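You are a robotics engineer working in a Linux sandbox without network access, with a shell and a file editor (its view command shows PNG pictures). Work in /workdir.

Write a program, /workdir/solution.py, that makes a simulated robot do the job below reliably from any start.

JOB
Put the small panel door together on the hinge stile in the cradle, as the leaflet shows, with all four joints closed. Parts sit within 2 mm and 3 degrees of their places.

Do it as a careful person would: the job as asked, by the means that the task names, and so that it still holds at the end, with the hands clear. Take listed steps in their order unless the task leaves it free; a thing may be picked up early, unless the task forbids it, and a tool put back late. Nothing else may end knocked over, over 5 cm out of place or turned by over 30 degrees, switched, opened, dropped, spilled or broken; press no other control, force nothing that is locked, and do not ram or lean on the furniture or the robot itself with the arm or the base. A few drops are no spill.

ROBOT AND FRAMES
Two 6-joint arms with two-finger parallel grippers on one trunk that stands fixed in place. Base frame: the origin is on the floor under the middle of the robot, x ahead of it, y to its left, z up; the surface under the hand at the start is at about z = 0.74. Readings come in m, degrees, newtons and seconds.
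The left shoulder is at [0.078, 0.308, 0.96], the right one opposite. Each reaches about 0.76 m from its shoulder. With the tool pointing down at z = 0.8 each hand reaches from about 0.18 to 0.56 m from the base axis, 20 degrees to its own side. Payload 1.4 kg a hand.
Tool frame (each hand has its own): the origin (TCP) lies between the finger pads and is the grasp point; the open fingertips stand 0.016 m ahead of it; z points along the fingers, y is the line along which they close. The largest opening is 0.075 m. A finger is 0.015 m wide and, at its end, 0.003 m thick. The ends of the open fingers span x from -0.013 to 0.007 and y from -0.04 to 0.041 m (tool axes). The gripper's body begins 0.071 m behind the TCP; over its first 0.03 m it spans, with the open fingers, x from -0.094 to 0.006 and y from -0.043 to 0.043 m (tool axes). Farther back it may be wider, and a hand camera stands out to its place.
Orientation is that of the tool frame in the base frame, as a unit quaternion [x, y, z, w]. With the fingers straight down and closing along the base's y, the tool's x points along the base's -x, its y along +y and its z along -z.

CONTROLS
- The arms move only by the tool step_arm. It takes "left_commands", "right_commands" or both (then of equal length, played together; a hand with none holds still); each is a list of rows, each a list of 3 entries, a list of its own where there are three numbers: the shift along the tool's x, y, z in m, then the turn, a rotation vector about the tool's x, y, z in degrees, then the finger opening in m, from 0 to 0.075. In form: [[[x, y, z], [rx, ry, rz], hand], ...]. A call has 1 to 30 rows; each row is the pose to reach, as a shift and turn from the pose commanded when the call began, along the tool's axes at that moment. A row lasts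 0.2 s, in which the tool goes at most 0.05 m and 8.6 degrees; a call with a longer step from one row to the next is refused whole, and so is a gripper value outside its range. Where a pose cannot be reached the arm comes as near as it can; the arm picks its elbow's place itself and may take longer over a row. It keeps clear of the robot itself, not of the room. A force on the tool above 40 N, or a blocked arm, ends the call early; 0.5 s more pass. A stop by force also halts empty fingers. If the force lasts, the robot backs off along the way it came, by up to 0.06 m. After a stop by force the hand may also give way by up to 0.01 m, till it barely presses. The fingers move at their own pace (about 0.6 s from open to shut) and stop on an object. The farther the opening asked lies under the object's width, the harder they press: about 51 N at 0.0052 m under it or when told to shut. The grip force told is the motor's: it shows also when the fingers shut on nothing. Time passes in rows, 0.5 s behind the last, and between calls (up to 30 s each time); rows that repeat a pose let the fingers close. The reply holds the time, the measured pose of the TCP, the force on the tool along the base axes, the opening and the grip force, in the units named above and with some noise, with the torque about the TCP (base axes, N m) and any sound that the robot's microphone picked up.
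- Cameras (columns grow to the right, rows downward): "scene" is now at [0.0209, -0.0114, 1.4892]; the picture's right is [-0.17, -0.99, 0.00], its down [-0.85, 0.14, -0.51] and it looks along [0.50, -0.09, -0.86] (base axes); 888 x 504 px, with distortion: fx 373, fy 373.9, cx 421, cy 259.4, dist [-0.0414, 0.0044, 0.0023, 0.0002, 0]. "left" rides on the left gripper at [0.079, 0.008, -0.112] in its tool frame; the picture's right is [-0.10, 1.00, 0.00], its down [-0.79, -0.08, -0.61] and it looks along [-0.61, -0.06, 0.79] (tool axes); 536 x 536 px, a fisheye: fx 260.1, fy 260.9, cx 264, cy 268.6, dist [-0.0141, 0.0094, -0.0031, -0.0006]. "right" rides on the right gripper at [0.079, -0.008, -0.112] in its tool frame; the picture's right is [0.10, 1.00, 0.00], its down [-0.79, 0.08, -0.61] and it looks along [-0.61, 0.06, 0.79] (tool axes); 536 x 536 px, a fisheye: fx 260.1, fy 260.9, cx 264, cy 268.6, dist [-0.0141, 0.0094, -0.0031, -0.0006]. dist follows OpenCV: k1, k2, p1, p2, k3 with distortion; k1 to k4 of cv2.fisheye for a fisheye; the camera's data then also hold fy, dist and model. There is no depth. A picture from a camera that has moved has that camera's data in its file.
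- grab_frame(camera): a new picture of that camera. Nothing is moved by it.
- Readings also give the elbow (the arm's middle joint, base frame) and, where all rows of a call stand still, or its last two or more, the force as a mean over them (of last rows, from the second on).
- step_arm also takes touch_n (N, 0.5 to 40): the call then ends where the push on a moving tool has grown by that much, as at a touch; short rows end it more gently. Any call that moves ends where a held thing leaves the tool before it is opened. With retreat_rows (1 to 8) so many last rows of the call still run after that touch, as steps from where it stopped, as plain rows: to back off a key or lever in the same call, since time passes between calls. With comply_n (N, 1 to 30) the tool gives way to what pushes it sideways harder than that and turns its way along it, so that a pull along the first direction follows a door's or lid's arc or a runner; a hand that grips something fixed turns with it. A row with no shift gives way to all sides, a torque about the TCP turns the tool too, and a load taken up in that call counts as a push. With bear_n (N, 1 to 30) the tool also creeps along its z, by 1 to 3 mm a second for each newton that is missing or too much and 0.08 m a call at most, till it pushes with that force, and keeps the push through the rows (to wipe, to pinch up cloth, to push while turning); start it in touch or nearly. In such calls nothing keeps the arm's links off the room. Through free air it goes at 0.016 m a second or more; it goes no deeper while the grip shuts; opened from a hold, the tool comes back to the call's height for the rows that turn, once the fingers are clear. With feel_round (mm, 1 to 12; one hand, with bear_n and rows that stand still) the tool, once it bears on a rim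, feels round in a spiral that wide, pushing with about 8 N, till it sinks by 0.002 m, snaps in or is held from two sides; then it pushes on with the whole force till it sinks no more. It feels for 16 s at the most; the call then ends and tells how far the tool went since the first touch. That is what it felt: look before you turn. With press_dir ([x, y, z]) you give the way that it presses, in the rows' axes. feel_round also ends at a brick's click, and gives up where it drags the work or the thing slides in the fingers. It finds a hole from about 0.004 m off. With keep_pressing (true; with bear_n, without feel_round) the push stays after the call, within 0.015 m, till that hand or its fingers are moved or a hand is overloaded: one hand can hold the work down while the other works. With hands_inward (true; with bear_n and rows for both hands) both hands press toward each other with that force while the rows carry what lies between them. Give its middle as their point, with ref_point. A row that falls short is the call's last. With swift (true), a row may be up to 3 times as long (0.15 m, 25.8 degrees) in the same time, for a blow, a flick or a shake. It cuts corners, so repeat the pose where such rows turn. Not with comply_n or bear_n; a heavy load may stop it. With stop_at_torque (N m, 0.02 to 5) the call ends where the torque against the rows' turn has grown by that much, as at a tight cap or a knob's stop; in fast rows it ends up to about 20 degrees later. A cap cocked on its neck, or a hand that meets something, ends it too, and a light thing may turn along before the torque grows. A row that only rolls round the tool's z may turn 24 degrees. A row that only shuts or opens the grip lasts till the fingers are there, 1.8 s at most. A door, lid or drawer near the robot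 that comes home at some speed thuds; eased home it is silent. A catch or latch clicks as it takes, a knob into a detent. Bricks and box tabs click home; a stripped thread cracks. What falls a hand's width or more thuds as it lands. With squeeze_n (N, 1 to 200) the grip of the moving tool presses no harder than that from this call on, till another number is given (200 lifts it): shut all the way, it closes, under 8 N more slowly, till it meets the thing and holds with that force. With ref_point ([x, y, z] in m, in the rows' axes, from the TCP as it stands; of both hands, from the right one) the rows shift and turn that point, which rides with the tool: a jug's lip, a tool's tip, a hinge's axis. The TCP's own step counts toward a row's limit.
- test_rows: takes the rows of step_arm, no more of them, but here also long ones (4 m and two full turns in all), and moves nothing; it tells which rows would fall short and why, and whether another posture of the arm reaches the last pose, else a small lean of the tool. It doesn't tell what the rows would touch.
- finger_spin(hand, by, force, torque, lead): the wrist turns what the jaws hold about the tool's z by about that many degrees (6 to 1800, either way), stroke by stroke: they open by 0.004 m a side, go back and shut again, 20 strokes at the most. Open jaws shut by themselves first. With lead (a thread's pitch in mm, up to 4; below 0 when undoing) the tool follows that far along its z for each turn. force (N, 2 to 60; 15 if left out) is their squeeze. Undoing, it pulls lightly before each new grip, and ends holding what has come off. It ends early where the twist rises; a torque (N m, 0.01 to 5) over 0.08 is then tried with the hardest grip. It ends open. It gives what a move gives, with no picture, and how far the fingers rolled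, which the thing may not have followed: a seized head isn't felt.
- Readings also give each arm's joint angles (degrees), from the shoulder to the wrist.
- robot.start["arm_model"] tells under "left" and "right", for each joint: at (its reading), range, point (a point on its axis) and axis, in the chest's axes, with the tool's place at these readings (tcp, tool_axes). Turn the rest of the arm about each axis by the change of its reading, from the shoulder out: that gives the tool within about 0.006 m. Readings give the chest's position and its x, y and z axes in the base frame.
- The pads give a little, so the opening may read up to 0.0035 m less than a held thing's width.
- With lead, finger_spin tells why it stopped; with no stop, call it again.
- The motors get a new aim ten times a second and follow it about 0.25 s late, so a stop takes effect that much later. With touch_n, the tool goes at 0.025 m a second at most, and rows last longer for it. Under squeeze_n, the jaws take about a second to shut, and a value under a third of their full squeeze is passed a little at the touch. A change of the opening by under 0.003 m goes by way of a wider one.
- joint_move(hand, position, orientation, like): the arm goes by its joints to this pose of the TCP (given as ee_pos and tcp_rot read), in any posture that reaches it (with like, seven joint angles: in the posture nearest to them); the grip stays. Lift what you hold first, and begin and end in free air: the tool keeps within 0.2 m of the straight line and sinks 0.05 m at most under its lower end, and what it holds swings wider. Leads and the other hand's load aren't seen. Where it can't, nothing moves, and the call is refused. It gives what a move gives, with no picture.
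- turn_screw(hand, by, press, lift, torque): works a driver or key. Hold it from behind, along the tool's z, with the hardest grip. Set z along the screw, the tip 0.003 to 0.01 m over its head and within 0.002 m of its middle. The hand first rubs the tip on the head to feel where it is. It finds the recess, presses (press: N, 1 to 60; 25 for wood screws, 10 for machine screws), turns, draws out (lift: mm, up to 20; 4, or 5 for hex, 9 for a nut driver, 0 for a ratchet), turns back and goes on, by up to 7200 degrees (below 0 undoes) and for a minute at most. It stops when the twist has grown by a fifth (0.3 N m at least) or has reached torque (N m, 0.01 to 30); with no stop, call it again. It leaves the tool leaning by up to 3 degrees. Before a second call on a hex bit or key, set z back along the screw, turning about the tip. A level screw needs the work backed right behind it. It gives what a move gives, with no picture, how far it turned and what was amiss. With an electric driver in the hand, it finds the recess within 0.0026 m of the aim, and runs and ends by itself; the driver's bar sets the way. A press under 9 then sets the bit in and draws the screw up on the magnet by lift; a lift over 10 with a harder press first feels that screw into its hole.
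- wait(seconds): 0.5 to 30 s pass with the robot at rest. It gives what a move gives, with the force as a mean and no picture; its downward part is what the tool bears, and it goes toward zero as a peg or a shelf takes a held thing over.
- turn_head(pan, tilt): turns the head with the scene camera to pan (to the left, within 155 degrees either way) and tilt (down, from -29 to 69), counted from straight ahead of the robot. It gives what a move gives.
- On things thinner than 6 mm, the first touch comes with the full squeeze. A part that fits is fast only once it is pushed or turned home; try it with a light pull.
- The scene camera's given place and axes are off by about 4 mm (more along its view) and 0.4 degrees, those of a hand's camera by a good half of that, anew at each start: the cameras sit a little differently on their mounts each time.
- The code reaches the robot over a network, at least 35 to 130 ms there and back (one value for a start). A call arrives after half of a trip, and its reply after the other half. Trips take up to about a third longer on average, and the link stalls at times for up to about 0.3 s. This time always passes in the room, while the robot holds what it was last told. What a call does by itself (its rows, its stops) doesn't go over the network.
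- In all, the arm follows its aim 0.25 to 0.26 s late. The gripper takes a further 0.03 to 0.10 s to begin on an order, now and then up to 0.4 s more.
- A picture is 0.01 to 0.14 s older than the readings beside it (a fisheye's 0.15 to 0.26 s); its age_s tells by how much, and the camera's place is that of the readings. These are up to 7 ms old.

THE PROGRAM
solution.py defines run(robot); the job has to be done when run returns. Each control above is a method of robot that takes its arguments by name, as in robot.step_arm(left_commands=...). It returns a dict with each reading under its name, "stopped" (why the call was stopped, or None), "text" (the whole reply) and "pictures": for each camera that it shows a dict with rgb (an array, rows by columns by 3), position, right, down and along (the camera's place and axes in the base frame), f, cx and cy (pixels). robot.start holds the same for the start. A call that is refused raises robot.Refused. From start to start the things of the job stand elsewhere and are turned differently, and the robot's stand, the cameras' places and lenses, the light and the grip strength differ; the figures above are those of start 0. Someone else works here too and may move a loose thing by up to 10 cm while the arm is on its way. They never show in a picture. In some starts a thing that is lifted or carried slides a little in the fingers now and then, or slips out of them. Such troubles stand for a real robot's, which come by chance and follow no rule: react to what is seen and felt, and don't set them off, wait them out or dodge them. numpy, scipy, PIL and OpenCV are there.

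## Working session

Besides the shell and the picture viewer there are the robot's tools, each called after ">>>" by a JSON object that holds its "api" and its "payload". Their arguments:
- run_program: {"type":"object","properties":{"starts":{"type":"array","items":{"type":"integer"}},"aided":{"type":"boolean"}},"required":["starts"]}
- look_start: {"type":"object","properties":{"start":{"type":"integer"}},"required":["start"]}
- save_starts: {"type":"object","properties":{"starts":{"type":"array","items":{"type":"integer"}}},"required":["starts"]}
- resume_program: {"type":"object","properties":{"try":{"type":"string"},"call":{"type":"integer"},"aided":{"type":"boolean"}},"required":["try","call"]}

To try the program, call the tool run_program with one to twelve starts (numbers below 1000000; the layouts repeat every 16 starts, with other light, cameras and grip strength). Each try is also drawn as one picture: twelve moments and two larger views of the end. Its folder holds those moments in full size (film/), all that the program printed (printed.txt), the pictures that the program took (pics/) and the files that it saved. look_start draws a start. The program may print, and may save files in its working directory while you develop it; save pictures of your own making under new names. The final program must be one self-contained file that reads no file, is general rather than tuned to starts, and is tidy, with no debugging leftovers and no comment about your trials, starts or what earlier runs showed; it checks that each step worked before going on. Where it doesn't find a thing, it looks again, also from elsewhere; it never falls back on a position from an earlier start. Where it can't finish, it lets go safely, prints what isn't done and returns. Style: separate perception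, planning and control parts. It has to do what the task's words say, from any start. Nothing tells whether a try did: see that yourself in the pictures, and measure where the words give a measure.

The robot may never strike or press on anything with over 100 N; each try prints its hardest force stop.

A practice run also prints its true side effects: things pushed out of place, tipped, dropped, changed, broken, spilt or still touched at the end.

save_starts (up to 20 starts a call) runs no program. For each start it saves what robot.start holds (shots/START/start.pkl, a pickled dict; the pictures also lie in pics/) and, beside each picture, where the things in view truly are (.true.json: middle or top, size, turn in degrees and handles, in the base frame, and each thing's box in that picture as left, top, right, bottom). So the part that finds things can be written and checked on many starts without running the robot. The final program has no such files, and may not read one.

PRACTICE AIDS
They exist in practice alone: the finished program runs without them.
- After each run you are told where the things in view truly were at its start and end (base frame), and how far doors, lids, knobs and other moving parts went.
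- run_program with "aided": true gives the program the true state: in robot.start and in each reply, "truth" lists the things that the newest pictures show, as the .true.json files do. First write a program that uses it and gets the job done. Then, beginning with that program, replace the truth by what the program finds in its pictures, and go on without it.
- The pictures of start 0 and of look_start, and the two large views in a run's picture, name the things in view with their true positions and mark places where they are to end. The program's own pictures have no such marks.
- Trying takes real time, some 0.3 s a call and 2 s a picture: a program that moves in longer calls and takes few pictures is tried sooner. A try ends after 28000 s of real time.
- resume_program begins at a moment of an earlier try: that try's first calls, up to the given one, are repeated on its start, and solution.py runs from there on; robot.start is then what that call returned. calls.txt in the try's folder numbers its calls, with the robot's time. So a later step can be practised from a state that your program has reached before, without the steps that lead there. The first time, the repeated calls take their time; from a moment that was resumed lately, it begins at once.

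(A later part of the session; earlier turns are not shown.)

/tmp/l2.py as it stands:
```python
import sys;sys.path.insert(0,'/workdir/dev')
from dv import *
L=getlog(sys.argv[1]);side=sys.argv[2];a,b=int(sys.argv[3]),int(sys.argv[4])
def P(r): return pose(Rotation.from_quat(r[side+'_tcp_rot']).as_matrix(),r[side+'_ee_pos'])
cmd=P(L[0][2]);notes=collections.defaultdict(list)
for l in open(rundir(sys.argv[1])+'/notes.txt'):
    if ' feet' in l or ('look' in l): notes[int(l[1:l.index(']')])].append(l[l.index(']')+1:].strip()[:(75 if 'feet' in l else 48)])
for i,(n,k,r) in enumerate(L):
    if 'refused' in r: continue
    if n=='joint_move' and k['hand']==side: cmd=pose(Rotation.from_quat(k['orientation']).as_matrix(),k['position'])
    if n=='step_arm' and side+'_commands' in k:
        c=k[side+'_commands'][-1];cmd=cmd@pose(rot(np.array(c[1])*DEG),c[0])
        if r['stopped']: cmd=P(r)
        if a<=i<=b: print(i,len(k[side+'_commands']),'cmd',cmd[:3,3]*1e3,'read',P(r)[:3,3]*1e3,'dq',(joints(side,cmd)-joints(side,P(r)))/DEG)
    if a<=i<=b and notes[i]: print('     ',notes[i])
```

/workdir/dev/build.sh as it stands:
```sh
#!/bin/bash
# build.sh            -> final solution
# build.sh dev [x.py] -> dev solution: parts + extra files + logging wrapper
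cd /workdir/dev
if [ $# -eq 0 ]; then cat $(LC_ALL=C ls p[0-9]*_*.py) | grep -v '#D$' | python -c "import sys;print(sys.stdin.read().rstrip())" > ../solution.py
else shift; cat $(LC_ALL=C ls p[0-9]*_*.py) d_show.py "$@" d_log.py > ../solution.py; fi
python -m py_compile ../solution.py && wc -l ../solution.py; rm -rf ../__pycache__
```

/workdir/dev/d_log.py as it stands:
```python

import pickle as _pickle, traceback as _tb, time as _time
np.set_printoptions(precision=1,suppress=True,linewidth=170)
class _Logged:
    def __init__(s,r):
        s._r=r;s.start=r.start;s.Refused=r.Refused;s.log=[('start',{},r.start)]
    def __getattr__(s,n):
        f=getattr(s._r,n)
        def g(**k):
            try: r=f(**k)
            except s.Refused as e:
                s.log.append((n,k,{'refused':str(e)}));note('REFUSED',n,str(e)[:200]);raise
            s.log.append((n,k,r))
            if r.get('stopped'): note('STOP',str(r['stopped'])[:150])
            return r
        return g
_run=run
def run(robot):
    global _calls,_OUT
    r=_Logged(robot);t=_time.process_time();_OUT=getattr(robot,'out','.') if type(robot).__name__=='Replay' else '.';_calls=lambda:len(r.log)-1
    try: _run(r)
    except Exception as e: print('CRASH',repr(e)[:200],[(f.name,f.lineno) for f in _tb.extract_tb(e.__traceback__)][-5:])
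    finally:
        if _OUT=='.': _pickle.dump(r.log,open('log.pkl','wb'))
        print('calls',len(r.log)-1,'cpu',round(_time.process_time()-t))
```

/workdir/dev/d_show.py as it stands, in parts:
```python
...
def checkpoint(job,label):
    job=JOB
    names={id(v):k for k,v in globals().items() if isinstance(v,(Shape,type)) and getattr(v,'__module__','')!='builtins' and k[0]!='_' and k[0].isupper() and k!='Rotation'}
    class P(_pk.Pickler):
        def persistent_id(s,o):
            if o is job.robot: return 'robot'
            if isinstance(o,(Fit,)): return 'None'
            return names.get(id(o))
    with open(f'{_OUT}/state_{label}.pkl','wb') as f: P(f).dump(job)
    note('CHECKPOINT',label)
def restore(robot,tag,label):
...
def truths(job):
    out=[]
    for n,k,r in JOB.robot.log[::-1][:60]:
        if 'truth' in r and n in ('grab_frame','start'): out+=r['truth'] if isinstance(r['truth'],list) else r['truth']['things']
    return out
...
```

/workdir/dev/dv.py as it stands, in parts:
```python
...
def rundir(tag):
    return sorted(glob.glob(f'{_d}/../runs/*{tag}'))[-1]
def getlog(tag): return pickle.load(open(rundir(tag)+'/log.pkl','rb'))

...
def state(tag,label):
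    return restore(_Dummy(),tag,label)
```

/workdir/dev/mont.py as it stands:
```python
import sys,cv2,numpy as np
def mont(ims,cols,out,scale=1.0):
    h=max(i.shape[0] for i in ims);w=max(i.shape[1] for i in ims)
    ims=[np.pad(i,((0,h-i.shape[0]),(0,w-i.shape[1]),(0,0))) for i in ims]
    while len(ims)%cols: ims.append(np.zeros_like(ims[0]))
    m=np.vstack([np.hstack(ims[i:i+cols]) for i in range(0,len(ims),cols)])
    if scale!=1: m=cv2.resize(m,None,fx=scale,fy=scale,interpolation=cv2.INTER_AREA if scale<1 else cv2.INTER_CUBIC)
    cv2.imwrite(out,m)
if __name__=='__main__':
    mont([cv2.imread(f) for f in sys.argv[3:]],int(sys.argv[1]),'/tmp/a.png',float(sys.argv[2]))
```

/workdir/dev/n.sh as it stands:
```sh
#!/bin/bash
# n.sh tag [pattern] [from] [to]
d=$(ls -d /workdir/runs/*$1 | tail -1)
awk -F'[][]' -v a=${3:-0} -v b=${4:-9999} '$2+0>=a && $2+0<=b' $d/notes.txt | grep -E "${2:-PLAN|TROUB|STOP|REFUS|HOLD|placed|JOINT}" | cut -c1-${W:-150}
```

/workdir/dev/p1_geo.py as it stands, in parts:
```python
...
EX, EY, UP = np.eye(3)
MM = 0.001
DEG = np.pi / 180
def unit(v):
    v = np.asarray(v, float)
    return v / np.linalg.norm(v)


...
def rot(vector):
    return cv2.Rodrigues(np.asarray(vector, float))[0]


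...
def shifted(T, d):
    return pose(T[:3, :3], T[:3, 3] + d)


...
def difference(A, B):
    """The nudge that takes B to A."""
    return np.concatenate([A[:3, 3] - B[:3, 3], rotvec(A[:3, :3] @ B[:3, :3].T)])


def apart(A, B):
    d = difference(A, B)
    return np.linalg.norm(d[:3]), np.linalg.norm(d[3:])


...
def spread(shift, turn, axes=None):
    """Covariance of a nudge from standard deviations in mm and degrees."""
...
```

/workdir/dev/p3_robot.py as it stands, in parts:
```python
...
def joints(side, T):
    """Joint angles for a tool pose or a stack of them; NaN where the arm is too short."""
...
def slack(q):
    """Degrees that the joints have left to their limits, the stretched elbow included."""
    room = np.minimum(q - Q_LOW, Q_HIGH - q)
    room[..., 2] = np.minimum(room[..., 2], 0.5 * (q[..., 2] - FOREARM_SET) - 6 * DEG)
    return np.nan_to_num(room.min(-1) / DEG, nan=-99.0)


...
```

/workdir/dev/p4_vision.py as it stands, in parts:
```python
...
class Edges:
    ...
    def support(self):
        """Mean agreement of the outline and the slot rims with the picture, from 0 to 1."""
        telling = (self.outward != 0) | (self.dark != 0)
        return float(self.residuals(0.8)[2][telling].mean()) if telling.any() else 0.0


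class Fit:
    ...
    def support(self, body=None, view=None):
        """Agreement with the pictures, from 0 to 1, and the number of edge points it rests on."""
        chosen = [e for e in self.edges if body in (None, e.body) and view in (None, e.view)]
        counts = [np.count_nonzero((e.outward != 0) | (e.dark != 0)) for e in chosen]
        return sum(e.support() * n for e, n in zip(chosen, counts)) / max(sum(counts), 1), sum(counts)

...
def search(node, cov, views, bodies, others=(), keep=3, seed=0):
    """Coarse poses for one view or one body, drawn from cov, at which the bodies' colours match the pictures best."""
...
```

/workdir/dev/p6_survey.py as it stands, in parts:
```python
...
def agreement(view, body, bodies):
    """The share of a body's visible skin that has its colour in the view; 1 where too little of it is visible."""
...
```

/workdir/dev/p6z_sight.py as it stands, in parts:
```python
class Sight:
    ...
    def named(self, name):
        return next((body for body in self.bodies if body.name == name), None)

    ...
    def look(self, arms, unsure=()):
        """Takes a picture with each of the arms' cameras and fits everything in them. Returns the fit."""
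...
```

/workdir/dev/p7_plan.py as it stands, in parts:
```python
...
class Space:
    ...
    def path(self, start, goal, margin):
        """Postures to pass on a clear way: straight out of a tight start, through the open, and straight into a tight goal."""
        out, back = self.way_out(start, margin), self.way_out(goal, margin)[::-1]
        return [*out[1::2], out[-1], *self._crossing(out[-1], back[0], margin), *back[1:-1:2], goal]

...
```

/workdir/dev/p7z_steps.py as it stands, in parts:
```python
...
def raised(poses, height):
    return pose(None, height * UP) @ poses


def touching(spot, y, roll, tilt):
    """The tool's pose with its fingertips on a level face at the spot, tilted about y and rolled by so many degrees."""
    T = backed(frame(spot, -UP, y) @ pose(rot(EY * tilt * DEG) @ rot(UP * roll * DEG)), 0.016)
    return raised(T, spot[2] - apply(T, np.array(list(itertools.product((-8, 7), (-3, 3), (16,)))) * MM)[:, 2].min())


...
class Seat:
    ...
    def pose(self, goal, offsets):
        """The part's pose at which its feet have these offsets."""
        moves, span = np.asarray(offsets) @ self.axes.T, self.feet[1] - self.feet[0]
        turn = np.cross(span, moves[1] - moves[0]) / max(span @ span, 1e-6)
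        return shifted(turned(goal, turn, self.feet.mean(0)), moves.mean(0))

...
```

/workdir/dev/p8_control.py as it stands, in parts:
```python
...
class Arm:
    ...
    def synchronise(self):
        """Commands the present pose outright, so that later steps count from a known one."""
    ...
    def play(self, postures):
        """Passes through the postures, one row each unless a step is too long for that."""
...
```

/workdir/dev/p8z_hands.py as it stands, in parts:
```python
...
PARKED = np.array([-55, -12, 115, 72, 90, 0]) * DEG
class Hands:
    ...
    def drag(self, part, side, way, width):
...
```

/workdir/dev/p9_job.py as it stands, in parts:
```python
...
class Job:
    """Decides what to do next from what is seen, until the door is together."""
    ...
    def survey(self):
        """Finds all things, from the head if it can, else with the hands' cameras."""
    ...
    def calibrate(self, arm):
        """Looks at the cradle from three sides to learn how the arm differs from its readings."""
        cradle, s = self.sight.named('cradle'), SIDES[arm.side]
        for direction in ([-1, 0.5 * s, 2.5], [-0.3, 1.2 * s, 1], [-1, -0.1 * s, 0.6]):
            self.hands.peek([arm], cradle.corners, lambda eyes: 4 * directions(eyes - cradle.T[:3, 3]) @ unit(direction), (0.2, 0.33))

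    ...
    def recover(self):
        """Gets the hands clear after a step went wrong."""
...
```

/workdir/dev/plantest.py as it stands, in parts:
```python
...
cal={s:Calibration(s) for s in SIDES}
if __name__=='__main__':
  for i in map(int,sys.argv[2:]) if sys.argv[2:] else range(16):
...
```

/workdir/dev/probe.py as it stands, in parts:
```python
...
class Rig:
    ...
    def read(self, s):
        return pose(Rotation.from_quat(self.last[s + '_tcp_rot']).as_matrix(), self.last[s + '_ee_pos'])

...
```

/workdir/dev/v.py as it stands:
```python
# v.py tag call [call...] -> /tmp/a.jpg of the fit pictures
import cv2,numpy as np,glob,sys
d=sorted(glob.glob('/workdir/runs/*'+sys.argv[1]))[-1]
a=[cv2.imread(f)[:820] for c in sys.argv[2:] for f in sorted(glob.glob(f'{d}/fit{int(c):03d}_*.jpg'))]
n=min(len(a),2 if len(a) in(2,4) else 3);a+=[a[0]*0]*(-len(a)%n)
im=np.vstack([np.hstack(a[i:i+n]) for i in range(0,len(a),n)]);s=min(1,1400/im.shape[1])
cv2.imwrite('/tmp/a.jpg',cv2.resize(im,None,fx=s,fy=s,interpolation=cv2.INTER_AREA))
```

View /tmp/a.jpg

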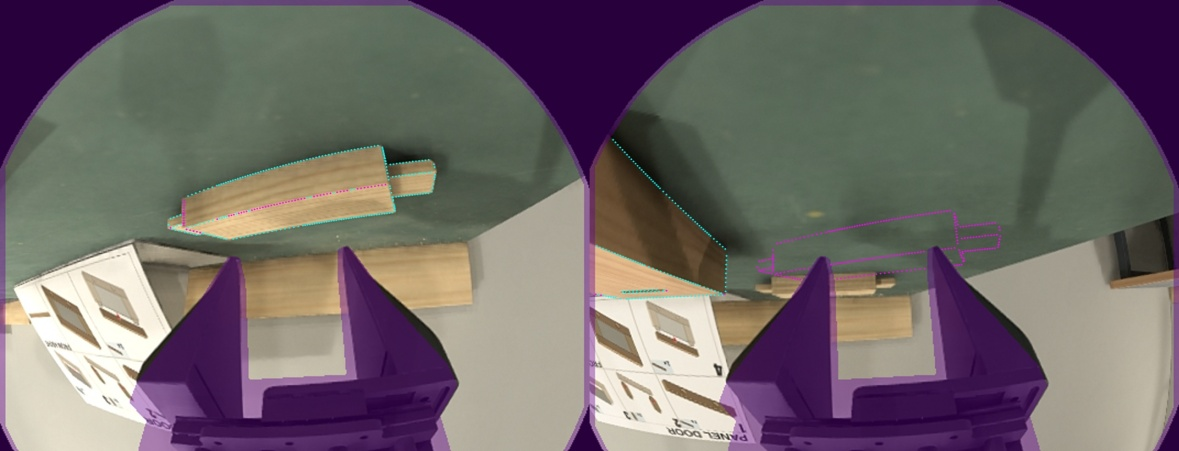

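```bash
cd /workdir/dev; python - <<'E'
import glob,re,collections
R=collections.defaultdict(list)
for f in sorted(glob.glob('/workdir/runs/01[3-9]*/notes.txt')):
    L=open(f).read().split('\n')
    for i,l in enumerate(L):
        if 'PLAN' in l and 'drag' in l:
            c=[]
            for m in L[i+1:]:
                if 'stock' in m: break
                if 'confirms' in m: c.append(float(m.split()[-3]))
            t=re.search(r'by (\[.*\]) tilt (\d+) w(.*)',l);d=[float(x) for x in t[1][1:-1].split()]
            if len(c)>1 and abs(d[0])+abs(d[1])>25: R[t[2],t[3]].append((f.split('/')[-2][-2:],int((d[0]**2+d[1]**2)**.5),c[1]))
for k,v in R.items(): print(k,v)
E
python /tmp/l2.py 017_start57 left 39 47;python /tmp/l2.py 017_start57 left 73 82; W=150 ./n.sh 017_start57 'discover' 47 60
```

```text
('43', '0.055') [('48', 50, 0.62), ('48', 96, 0.06), ('49', 34, 0.0), ('52', 30, 0.0), ('52', 100, 0.7), ('55', 42, 0.67), ('55', 86, 0.63), ('55', 34, 0.63), ('57', 142, 0.73), ('58', 21, 0.39), ('58', 21, 0.49), ('58', 21, 0.0)]
('52', '0.055') [('49', 28, 0.0), ('57', 114, 0.0), ('63', 167, 0.01), ('63', 150, 0.01), ('63', 106, 0.02), ('63', 165, 0.0)]
('43', '0') [('52', 34, 0.56)]
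39 12 cmd [730.86 329.79 788.49] read [728.6 329.8 783.5] dq [ 0.08 -0.19 -0.36 -0.08  0.29 -0.14]
      ["look ['l'] ['[ 1.  -0.  -2.7 -0.3  0.1  0.1]'] r"]
41 13 cmd [728.6  328.46 778.  ] read [727.2 328.8 774.2] dq [ 0.02 -0.07 -0.66  0.56  0.02  0.18]
42 12 cmd [727.68 328.44 777.36] read [726.8 328.4 775.8] dq [-0.02 -0.23  0.34 -0.5  -0.08  0.  ]
43 7 cmd [695.83 326.6  725.25] read [725.3 327.9 769.6] dq [-0.15  2.4   0.92  4.78 -1.16  0.12]
44 30 cmd [623.95 365.22 736.53] read [641.4 363.6 754.5] dq [0.   1.45 0.21 3.03 0.45 0.65]
45 6 cmd [620.49 370.89 742.7 ] read [633.5 367.4 755. ] dq [-0.26  0.58  1.1   1.22  0.13 -0.29]
46 11 cmd [634.26 367.35 776.05] read [634.8 366.6 774.3] dq [-0.09 -0.45  0.49 -0.18 -0.08 -0.16]
      ["look ['l'] ['[ 0.5  5.  -1.3 -0.1  0.6  0. ]'] r"]
      ["look ['l'] ['[ 0.4 -0.7 -0.4  0.  -0.1 -0.1]'] r"]
74 15 cmd [708.92 348.39 770.44] read [711.5 348.  773. ] dq [-0.06  0.06  0.11  0.5  -0.02 -0.03]
75 12 cmd [707.9  348.45 771.54] read [709.5 348.3 772.7] dq [-0.05  0.01  0.03  0.38 -0.11  0.  ]
76 7 cmd [678.02 346.28 728.19] read [707.7 348.9 770.6] dq [-0.08  2.45  1.46  3.66 -0.23  0.35]
77 30 cmd [552.58 379.48 733.29] read [595.2 382.4 770. ] dq [-0.12  1.47  2.55  5.35  1.01  1.  ]
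78 6 cmd [544.55 384.12 739.19] read [578.4 386.4 770. ] dq [-0.33  1.66  1.31  5.02  0.14  0.4 ]
79 12 cmd [576.24 386.38 787.99] read [574.1 385.2 784.7] dq [-0.01 -0.2  -0.28  0.03  0.27  0.05]
      ["look ['l'] ['[ 0.1  1.   0.2 -0.2  0.1  0. ]'] c"]
81 16 cmd [170.46 457.61 977.88] read [171.8 460.6 977.5] dq [-0.05 -0.2   0.12  0.62 -0.33 -0.21]
[53] discover rail 2 ([0.92, 0.82, 38.0, 1.82], array([730.2, 351.5, 749.5]), array([ 0., 10.,  0.]))
```

```bash
cd /workdir/dev; cat > e9.py <<'E'
def run(robot):
    job=Job(robot);H=job.hands
    for arm in job.arms.values():
        arm.synchronise();arm.play([PARKED])
    job.survey();arm=job.arms['left'];job.calibrate(arm)
    name=min(('rail 1','rail 2'),key=lambda n:np.linalg.norm(job.sight.named(n).T[:2,3]-[.73,.35]))
    tests=[(.055,0,-46,[-.03,0]),(.055,0,-48,[-.03,0]),(0,0,-46,[-.03,0]),(0,45,-43,[0,.03]),(0,-75,-43,[0,.03]),(0,90,-55,[0,.03]),(0,0,-43,[0,.03]),(0,-45,-33,[-.02,.02]),(.055,0,-43,[-.03,0]),(.055,0,-33,[-.03,0]),(0,0,-20,[-.03,0]),(0,75,-20,[-.03,0]),(0,0,-20,[.03,0])]
    for w,roll,tilt,d in tests:
        try:
            part=job.sight.named(name);T0=part.T.copy()
            out=unit((T0[:3,3]-[.06,.3,0])*[1,1,0]);ac=unit(np.cross(T0[:3,2],UP));ac*=np.sign(ac@out)
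            T=touching(np.array([*(T0[:2,3]-.003*ac[:2]),.759]),np.cross(UP,ac if w else out),roll,tilt)
            try: H.drag(part,'left',np.array([T,shifted(T,np.array([*d,0]))]),w)
            except Trouble as e:
                print(' ',e);job.recover();job.survey()
            print(w,roll,tilt,d,'moved',difference(job.sight.named(name).T,T0)[:2]/MM,T0[:2,3]*1e3)
        except Trouble as e: print('fail',e)
E
./build.sh dev e9.py; python - <<'E'
from dv import *
for roll in (0,90):
  for tilt in (20,33,43,46,48,52,60):
    r=np.arange(.5,.85,.002);T=np.array([touching(np.array([.06+x,.3,.759]),EY,roll,-tilt) for x in r]);s=np.minimum(slack(joints('left',T)),slack(joints('left',raised(T,.02))))
    print(roll,tilt,r[s>1].max(),r[s>-3].max())
E
```

```text
2461 ../solution.py
0 20 0.5720000000000001 0.5760000000000001
0 33 0.6300000000000001 0.6340000000000001
0 43 0.6720000000000002 0.6760000000000002
0 46 0.6840000000000002 0.6880000000000002
0 48 0.6920000000000002 0.6940000000000002
0 52 0.7060000000000002 0.7100000000000002
0 60 0.7300000000000002 0.7340000000000002
90 20 0.6140000000000001 0.6160000000000001
90 33 0.6680000000000001 0.6720000000000002
90 43 0.7040000000000002 0.7080000000000002
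90 46 0.7140000000000002 0.7160000000000002
90 48 0.7200000000000002 0.7220000000000002
90 52 0.7300000000000002 0.7340000000000002
90 60 0.7460000000000002 0.7500000000000002
```

>>> {"api": "run_program", "payload": {"starts": [57], "aided": true}}

```text
start 57: the program ran to its end; ended at 367 s after 151 calls; force stops 0; side effects: none; picture: runs/018_start57/film.png
truly, at the start (base frame, m): door rail middle [0.731, 0.353, 0.749], turned -160.0 degrees; door rail middle [0.445, 0.149, 0.749], turned 15.0 degrees; plywood panel middle [0.466, -0.186, 0.81], turned 5.0 degrees; plain stile middle [0.473, -0.266, 0.78], turned 5.0 degrees; rail rest middle [0.472, 0.313, 0.755], turned -78.0 degrees; panel rest middle [0.47, -0.226, 0.755], turned 5.0 degrees; hinge stile middle [0.55, 0.04, 0.774], turned -90.0 degrees
truly, at the end (base frame, m): door rail middle [0.597, 0.325, 0.749], turned -157.0 degrees; door rail middle [0.445, 0.149, 0.749], turned 15.0 degrees; plywood panel middle [0.466, -0.186, 0.81], turned 5.0 degrees; plain stile middle [0.473, -0.266, 0.78], turned 5.0 degrees; rail rest middle [0.465, 0.313, 0.755], turned -79.0 degrees; hinge stile middle [0.55, 0.04, 0.774], turned -90.0 degrees; leaflet middle [0.844, 0.021, 0.873], turned -70.0 degrees; panel rest middle [0.47, -0.226, 0.755], turned 5.0 degrees
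0.055 0 -46 [-0.03, 0] moved [-8.6 -3.1] [737.1 353.7]
0.055 0 -48 [-0.03, 0] moved [-7.  -0.5] [728.5 350.7]
0 0 -46 [-0.03, 0] moved [-4.4  0.7] [721.5 350.1]
0 45 -43 [0, 0.03] moved [ 8.1 21.9] [717.1 350.8]
0 -75 -43 [0, 0.03] moved [ 0.6 10.5] [725.2 372.7]
0 90 -55 [0, 0.03] moved [4.7 7.6] [725.9 383.2]
  the rail 2 is not where it was
0 0 -43 [0, 0.03] moved [-36.8 -74.7] [730.6 390.8]
0 -45 -33 [-0.02, 0.02] moved [-9.9 10.3] [693.8 316.1]
0.055 0 -43 [-0.03, 0] moved [-27.4  -1.7] [683.9 326.4]
0.055 0 -33 [-0.03, 0] moved [-26.5   0.8] [656.5 324.7]
0 0 -20 [-0.03, 0] moved [-22.9  -1. ] [630.  325.5]
0 75 -20 [-0.03, 0] moved [-26.3   1. ] [607.1 324.5]
0 0 -20 [0.03, 0] moved [20.2  0.5] [580.7 325.5]
calls 151 cpu 43
```

```bash
cd /workdir/dev; W=170 ./n.sh 017_start62 'PLAN|TROUB|feet|station|in hand|HOLD|placed|width' 87 175 | head -24;  W=170 ./n.sh 017_start62 'PLAN|TROUB|feet|station|in hand|HOLD|placed|width|confirms|discover|stock|watcher' 229 353 | head -50; python v.py 017_start62 100 234
```

```text
[87] PLAN rail 2 -0.9 take l w19/47 at[1 0 0] tilt0; lay [ 0.4 -0. ]
[103] width 0.0181
[105] in hand [-0.8  0.5 -1.  -0.3 -0.1 -0. ] est-true [-0.1 -1.1  0.6] tilt 90
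[109]     feet [-0.2  1.1 43.3 -0.2  1.1 43.3] tilt [-0.1 -0.3 -0. ] F [ 0.2 -0.1  0.3] est-true [ 1.2 -0.1  1.8] tilt 90
[109]   station [0. 0.]
[111]     feet [ 1.4 -0.4  3.9  1.4 -0.4  3.9] tilt [0.1 0.5 0. ] F [ 1.6 -1.7  2.2] est-true [ 0.4 -0.6  3.4] tilt 91
[114]     feet [ 0.7 -0.1  3.5  0.7 -0.1  3.5] tilt [-0.2  0.2  0.2] F [ 1.2 -1.6  1.8] est-true [ 0.3 -1.2  3. ] tilt 90
[117]     feet [1.4 0.4 3.6 1.4 0.4 3.6] tilt [-0.1  0.2  0.3] F [-0.8  0.1  0.3] est-true [-0.2 -0.7  3.1] tilt 90
[120]     feet [0.6 0.1 3.4 0.6 0.1 3.4] tilt [-0.1  0.2 -0.1] F [-0.7  0.1  1.4] est-true [ 1.  -1.2  2.9] tilt 90
[123]     feet [0.2 0.  3.3 0.2 0.  3.3] tilt [-0.3 -0.   0.1] F [ 0.8 -0.6  0.6] est-true [ 1.2 -0.7  2.8] tilt 90
[126]     feet [ 1.1 -0.7  3.6  1.1 -0.7  3.6] tilt [-0.2  0.2  0.1] F [-0.6 -0.9  0.7] est-true [ 0.9 -0.9  3.1] tilt 90
[129]     feet [ 1.3 -0.1  3.4  1.3 -0.1  3.4] tilt [-0.3  0.1  0.2] F [ 1.7 -2.5  2.1] est-true [ 1.2 -0.6  2.9] tilt 90
[132]     feet [ 0.4 -0.2  3.4  0.4 -0.2  3.4] tilt [-0.1  0.3  0. ] F [-0.9  1.5  0.5] est-true [ 1.3 -1.5  2.9] tilt 90
[135]     feet [ 0.9 -0.7  3.4  0.9 -0.7  3.4] tilt [-0.2  0.1  0.1] F [0.8 0.1 1.2] est-true [ 0.8 -1.   2.9] tilt 90
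[136] TROUBLE the rail 2 does not go in
[142] HOLDING rail 2 True
[146]     feet [ 0.4 -0.2 42.6  0.4 -0.2 42.6] tilt [-0.1 -0.4 -0.1] F [ 0.5 -0.4 -0.1] est-true [1.6 0.6 2.1] tilt 90
[146]   station [0. 0.]
[148]     feet [1.1 1.1 5.9 1.1 1.1 5.9] tilt [-0.2  0.2 -0.1] F [-0.4  1.4 -0.2] est-true [-0.  -0.8  2.4] tilt 90
[151]     feet [ 1.4 -1.2  4.   1.4 -1.2  4. ] tilt [ 0.1 -0.   0.2] F [-1.2  1.4 -0.3] est-true [ 0.4 -0.5  3.5] tilt 90
[154]     feet [ 1.5 -0.8  4.9  1.5 -0.8  4.9] tilt [-0.1  0.3  0.3] F [-1.3  1.   0. ] est-true [ 0.9 -0.5  3.4] tilt 91
[157]     feet [ 2.8 -0.6  3.9  2.8 -0.6  3.9] tilt [-0.1  0.3  0.3] F [ 0.9 -0.4  0.4] est-true [ 0.7 -0.2  3.4] tilt 90
[160]     feet [ 2.8 -0.8  3.4  2.8 -0.8  3.4] tilt [-0.   0.3  0.5] F [ 0.  -0.7  0.7] est-true [ 0.9 -0.3  2.9] tilt 90
[163]     feet [ 1.7 -0.9  3.8  1.7 -0.9  3.8] tilt [0.2 0.3 0.3] F [ 0.  -1.3 -0.1] est-true [ 1.  -0.3  3.3] tilt 90
[229] stock panel rest:0.97 panel:0.99 stile:1.00 rail rest:1.00 rail 1:1.00 rail 2:0.99
[229] PLAN panel -1.0 take r w6/34 at[-38   0  49] tilt59; fit r x0.0 z[-9  0 -5] short 12
[234]   confirms panel 0.08 156 1.0
[234] TROUBLE the panel is not where it was
[240] stock panel rest:0.98 panel:0.99 stile:1.00 rail rest:1.00 rail 1:1.00 rail 2:1.00
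[247] discover panel ([0.68, 0.58, 282.0, 1.13], array([ 440.1, -189.6,  810.8]), array([ 0.,  0., 10.]))
[247] PLAN panel -1.0 take r w6/34 at[38  0 58] tilt60; fit r x0.0 z[-9  0 -5] short 0
[251]   confirms panel 0.48 162 1.0
[254]   confirms panel 0.35 139 0.89
[257]   confirms panel 0.4 138 1.0
[260]   confirms panel 0.42 119 1.0
[263] width 0.0054
[265]   confirms panel 0.55 155 1.0
[265] in hand [ 4.6 -1.7 -7.9 -1.  -4.8  1.1] est-true [  6.2 -15.3   4.4] tilt 2
[265] TROUBLE the right arm cannot reach
[270]   confirms panel 0.45 154 1.0
[271] stock panel rest:0.98 stile:0.99 rail rest:1.00 rail 1:1.00 rail 2:1.00
[271] HOLDING panel True
[276] watcher [  76.8 -200.7   57.1] own [ 1.  0. -0.]
[278]   confirms panel 0.32 296 1.0
[278]     feet [ 0.8  0.3 50.   0.8 -0.  51.5] tilt [-0.1 -0.7 -0.1] F [-0.7 -1.2 -1.5] est-true [  5.5 -11.5   5.5] tilt 15
[282]   confirms panel 0.34 305 1.0
[282]     feet [ 0.5 -0.3 29.2  0.5 -0.2 29.1] tilt [0.  0.1 0. ] F [ 0.4 -0.1 -1.1] est-true [  5.3 -12.2   5.9] tilt 14
[282]   station [17. 24.]
[285]   confirms panel 0.32 246 1.0
[285]     feet [-5.8  0.  20.9 -5.9 -0.3 23.6] tilt [-0.1 -1.3 -0.2] F [ 0.9 -0.1 -1.1] est-true [  5.  -11.5   5. ] tilt 17
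[289]   confirms panel 0.33 247 1.0
[289]     feet [-7.1 -0.5 21.1 -7.1 -0.8 23.7] tilt [-0.3 -1.3 -0.2] F [0.6 0.1 0.1] est-true [  5.5 -12.4   3.1] tilt 18
[293]   confirms panel 0.3 249 1.0
[293]     feet [-6.2 -0.  20.7 -6.2 -0.7 23.6] tilt [-0.1 -1.4 -0.3] F [0.2 0.1 0.6] est-true [  5.7 -12.1   1.9] tilt 19
[296]   confirms panel 0.29 262 1.0
[296]     feet [-0.5 -1.1 22.5 -0.5 -0.7 24. ] tilt [-0.3 -0.7  0.2] F [-0.4 -0.4 -0.4] est-true [  5.6 -11.5   0. ] tilt 19
[300]   confirms panel 0.32 249 1.0
[300]     feet [-2.8 -1.2 19.4 -2.9 -1.3 23.7] tilt [-0.3 -2.1 -0. ] F [ 0.6 -0.2 -0.1] est-true [  4.5 -13.8  -0.7] tilt 20
[300]   station [16. 16.]
[303]   confirms panel 0.32 221 1.0
[303]     feet [-2.7 -1.  16.9 -2.7 -1.  16.7] tilt [-0.4  0.1 -0. ] F [-1.  -0.8 -0.6] est-true [  4.4 -13.2  -1.5] tilt 18
[303]   station [0. 0.]
[306]   confirms panel 0.33 216 1.0
[306]     feet [-14.3  -1.5  15.4 -14.4  -1.7   9.4] tilt [-0.   2.9 -0.1] F [0.5 1.  1.6] est-true [  4.7 -13.9  -3. ] tilt 15
[310]   confirms panel 0.33 218 1.0
[310]     feet [-15.6  -1.2  14.1 -15.7  -1.7   8.1] tilt [-0.5  2.8 -0.2] F [-0.1  0.1  0. ] est-true [  4.1 -14.5  -3.3] tilt 15
[314]   confirms panel 0.33 218 1.0
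[314]     feet [-15.1  -1.8  13.7 -15.3  -2.3   7.9] tilt [-0.3  2.8 -0.2] F [0.5 0.  0.3] est-true [  4.3 -14.1  -3.5] tilt 15
[317]   confirms panel 0.32 228 1.0
[317]     feet [ 0.5 -2.  16.4  0.4 -1.8 11.5] tilt [-0.3  2.4  0.1] F [-0.4  0.2 -0.4] est-true [  4.6 -14.9  -4.3] tilt 15
[321]   confirms panel 0.33 219 1.0
[321]     feet [-13.7  -0.9  13.4 -13.8  -1.4   8.2] tilt [-0.4  2.5 -0.2] F [-0.4  1.4 -0.1] est-true [  4.6 -12.9  -4.5] tilt 15
[325]   confirms panel 0.34 218 1.0
[325]     feet [-14.9  -1.   12.9 -15.   -1.7   7.1] tilt [-0.4  2.8 -0.3] F [ 0.2 -0.8 -0.3] est-true [  4.1 -13.1  -4.4] tilt 15
```

```bash
cd /workdir/dev; python v.py 017_start62 234 260 265 278 270; W=170 ./n.sh 017_start62 'look' 229 283
```

```text
[234] look ['r'] ['[ 0.6 -0.1 -1.6  0.3  0.1  0.2]'] ce:0.36/163 pt:0.66/114 pl:0.08/156 se:0.58/69 rt:0.67/27 r1:0.35/66 r2:0.58/96
[243] look ['l'] ['[ 0.7  0.4 -0.7  0.1  0.2  0.1]'] ce:0.51/136 pt:0.61/58 pl:0.36/88 se:0.70/20 r1:0.46/155
[247] look ['r'] ['[ 1.  -0.9 -0.1  0.1  0.   0. ]'] ce:0.65/78 pt:0.70/116 pl:0.68/129 se:0.57/154 rt:0.78/15 r1:0.47/20
[251] look ['r'] ['[ 0.7  0.1 -0.4  0.1  0.1  0.1]'] ce:0.35/164 pt:0.68/112 se:0.64/69 rt:0.69/28 r1:0.34/65 r2:0.59/94 pl:0.48/162
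[254] look ['r'] ['[ 0.2  0.6 -0.5  0.1  0.1  0.1]'] ce:0.35/160 pt:0.67/104 se:0.51/79 rt:0.50/30 r1:0.38/64 r2:0.57/94 pl:0.35/139
[257] look ['r'] ['[0.1 0.4 0.1 0.1 0.  0. ]'] ce:0.30/162 pt:0.68/119 se:0.45/71 rt:0.49/24 r1:0.40/66 r2:0.58/94 pl:0.40/138
[260] look ['r'] ['[-0.6 -0.3  0.3  0.1  0.1 -0.2]'] ce:0.29/163 pt:0.68/122 se:0.36/72 rt:0.51/18 r1:0.40/68 r2:0.58/94 pl:0.42/119
[265] look ['r'] ['[-0.6  0.6 -0.2  0.   0.1 -0. ]'] ce:0.30/169 pt:0.72/127 se:0.62/65 rt:0.62/24 r1:0.34/68 r2:0.58/94 pl:0.55/155
[270] look ['r'] ['[-0.5  0.2 -0.1  0.   0.1  0. ]'] ce:0.37/164 pt:0.66/114 se:0.66/62 rt:0.66/26 r1:0.35/66 r2:0.59/95 pl:0.45/154
[278] look ['r', 'l'] ['[-0.6  0.  -0.5  0.2  0.1 -0. ]', '[ 1.4  1.4 -0.2  0.1  0.1  0. ]'] ce:0.34/113 pt:0.68/299 se:0.48/104 r1:0.46/201 pl:0.32/296
[282] look ['r', 'l'] ['[ 0.  -0.3  0.2  0.2  0.2  0.1]', '[ 1.4  1.4 -0.4 -0.   0.1 -0.1]'] ce:0.33/161 pt:0.62/261 se:0.47/100 rt:0.71/2 r1:0.46/192 pl:0.34/305
```

View /tmp/a.jpg

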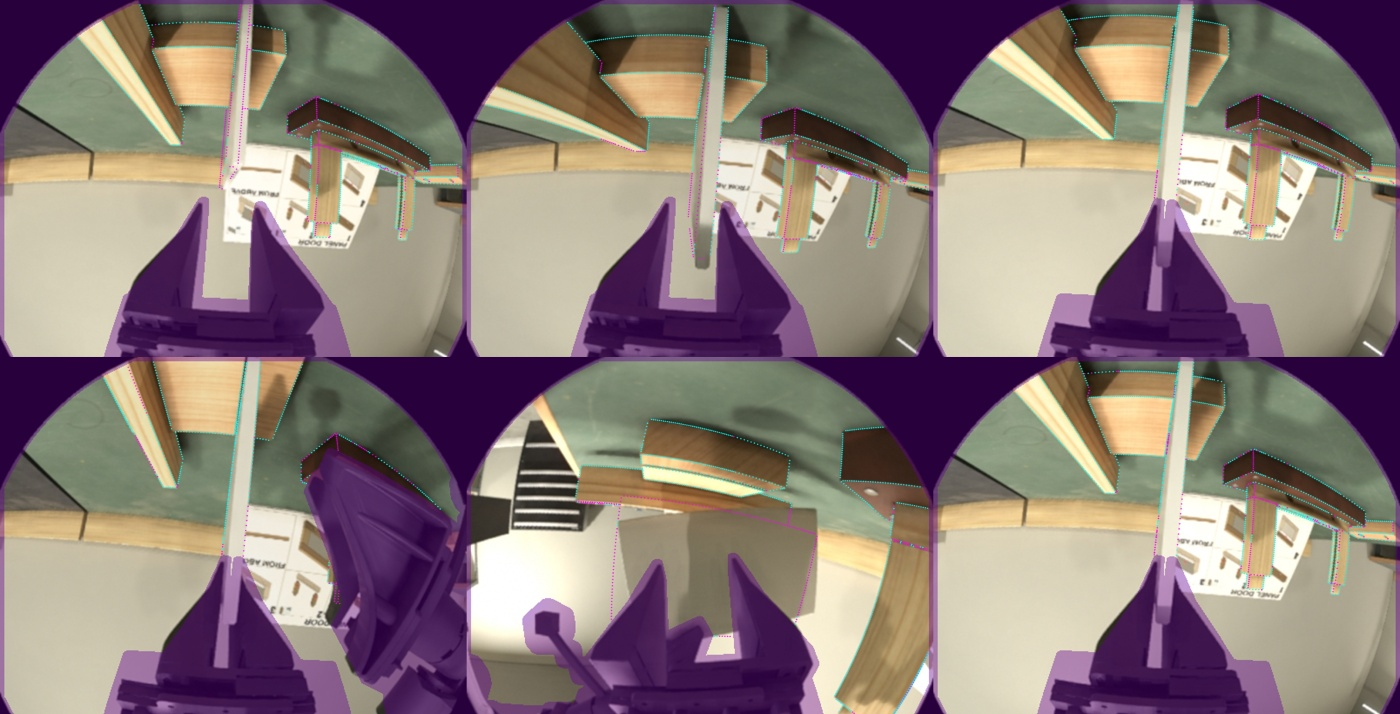

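```bash
cd /workdir/dev; cat > sliptest.py <<'E'
from dv import *
import dv
dv.note=lambda *a:None;dv.snap=lambda f:None
def hover(tag,label):
    job=state(tag,label);L=getlog(tag)
    c=max(int(l[1:l.index(']')]) for l in open(rundir(tag)+'/notes.txt') if 'CHECKPOINT '+label in l)
    pics={}
    for n,k,r in L[c-3:c+1]:
        if n=='grab_frame': pics[k['camera']]=r
    job.robot.grab_frame=lambda camera:pics[camera]
    arm=next(a for a in job.arms.values() if a.load)
    return job,arm,[arm]+[a for a in job.arms.values() if a is not arm and a.side in pics]
def cases(pattern,labels=('hover_r1','hover_r2','hover_pl','hover_se')):
    for d in sorted(glob.glob(f'/workdir/runs/{pattern}')):
        for label in labels:
            if os.path.exists(f'{d}/state_{label}.pkl'): yield os.path.basename(d),label
if __name__=='__main__':
    for tag,label in cases('017*'):
        job,arm,eyes=hover(tag,label);T=arm.load.T;out=[]
        for a in (0,8,-15):
            arm.load.T=pose(rot(EY*a*DEG))@T;arm.load.cov=spread(1.2,.8);cal={e:copy.deepcopy(e.calibration) for e in eyes}
            f=job.sight.look(eyes);b=f.bodies[-1]
            out.append(' '.join(f'{f.support(b,v)[0]:.2f}/{f.support(b,v)[1]:3d}/{agreement(v,b,f.all):.2f}' for v in f.views)+f' {apart(arm.load.T,T)[1]/DEG:4.1f}')
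            for e in eyes: e.calibration=cal[e]
        print(tag[-2:],label[-2:],' | '.join(out))
E
python sliptest.py
```

```text
56 r1 0.65/145/1.00 0.43/ 88/1.00  0.0 | 0.31/177/0.97 0.05/ 88/0.84  7.7 | 0.29/123/1.00 0.04/ 87/0.86 14.3
56 r2 0.68/182/1.00 0.59/107/1.00  0.0 | 0.24/163/1.00 0.15/109/0.84  8.0 | 0.25/172/0.96 0.03/109/0.71 14.6
56 pl 0.66/110/1.00 0.11/164/1.00  0.0 | 0.39/111/1.00 0.03/162/1.00  7.9 | 0.39/114/1.00 0.05/162/1.00 15.1
56 se 0.59/ 65/1.00 0.68/160/1.00  0.0 | 0.21/ 45/1.00 0.04/215/0.82  7.5 | 0.08/110/1.00 0.02/171/0.68 14.2
57 r1 0.63/154/1.00 0.60/133/1.00  0.0 | 0.35/176/1.00 0.13/136/0.83  6.3 | 0.24/124/0.96 0.02/135/0.72 15.8
57 r2 0.57/ 80/1.00 0.50/ 64/1.00  0.0 | 0.53/ 93/1.00 0.16/ 76/0.84  5.6 | 0.19/ 63/1.00 0.07/ 31/0.74 14.3
57 pl 0.48/105/1.00 0.35/152/1.00  0.0 | 0.27/102/1.00 0.05/152/1.00  6.9 | 0.22/ 99/1.00 0.01/139/1.00 14.9
57 se 0.49/ 51/1.00 0.58/158/1.00  0.0 | 0.11/ 30/1.00 0.06/145/0.85  8.3 | 0.16/ 99/0.92 0.05/165/0.69 15.2
58 r1 0.52/110/1.00 0.39/ 46/1.00  0.0 | 0.28/113/1.00 0.15/ 51/1.00  5.7 | 0.18/ 71/0.98 0.05/ 47/0.46 14.3
58 r2 0.41/ 77/1.00 0.54/265/1.00  0.0 | 0.22/ 91/1.00 0.05/284/0.90  7.4 | 0.19/ 58/0.97 0.05/221/0.87 15.5
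58 pl 0.56/104/1.00 0.24/152/1.00  0.0 | 0.31/107/1.00 0.02/153/1.00  7.5 | 0.25/106/1.00 0.01/157/1.00 14.3
58 se 0.42/101/1.00 0.38/133/0.99  0.0 | 0.21/ 85/1.00 0.08/132/0.93  7.0 | 0.12/130/0.93 0.03/146/0.90 15.3
59 r1 0.57/157/1.00 0.58/ 80/1.00  0.0 | 0.40/153/1.00 0.23/ 86/0.94  4.6 | 0.24/157/0.88 0.06/ 69/0.51 14.7
59 r2 0.65/159/1.00 0.63/106/1.00  0.0 | 0.51/152/1.00 0.17/107/0.91  4.5 | 0.28/160/0.89 0.04/ 99/0.70 14.9
59 pl 0.45/106/1.00 0.32/149/1.00  0.0 | 0.29/ 99/1.00 0.04/152/1.00  7.6 | 0.21/112/1.00 0.02/143/1.00 14.9
59 se 0.62/ 42/1.00 0.59/167/1.00  0.0 | 0.17/ 31/1.00 0.12/155/0.89  7.3 | 0.19/100/1.00 0.05/183/0.84 15.2
60 r1 0.55/157/1.00 0.53/ 81/1.00  0.1 | 0.41/147/1.00 0.26/ 95/0.97  3.3 | 0.21/153/0.89 0.03/ 71/0.58 14.9
60 r2 0.52/136/1.00 0.67/176/1.00  0.2 | 0.37/141/0.99 0.14/177/0.87  7.3 | 0.38/110/0.96 0.05/176/0.71 14.1
60 pl 0.41/100/1.00 0.27/167/1.00  0.0 | 0.20/104/1.00 0.02/168/1.00  7.8 | 0.18/111/1.00 0.02/235/1.00 14.9
60 se 0.78/ 42/1.00 0.56/142/1.00  0.0 | 0.34/ 59/1.00 0.07/152/0.85  7.1 | 0.33/ 25/1.00 0.04/127/0.47 14.9
62 r1 0.51/155/1.00 0.49/ 83/1.00  0.1 | 0.43/149/1.00 0.23/ 84/0.95  3.3 | 0.20/152/0.90 0.04/ 69/0.76 14.9
62 r2 0.43/ 86/1.00 0.39/129/1.00  0.1 | 0.33/105/1.00 0.08/122/0.98  7.2 | 0.30/ 65/1.00 0.04/155/0.92 14.4
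62 pl 0.60/112/1.00 0.30/159/1.00  0.0 | 0.36/162/1.00 0.04/164/1.00  7.1 | 0.42/100/1.00 0.02/135/1.00 14.6
62 se 0.62/ 81/1.00 0.41/142/1.00  0.0 | 0.19/ 56/1.00 0.05/132/0.93  8.4 | 0.07/113/1.00 0.04/147/0.92 15.2
```

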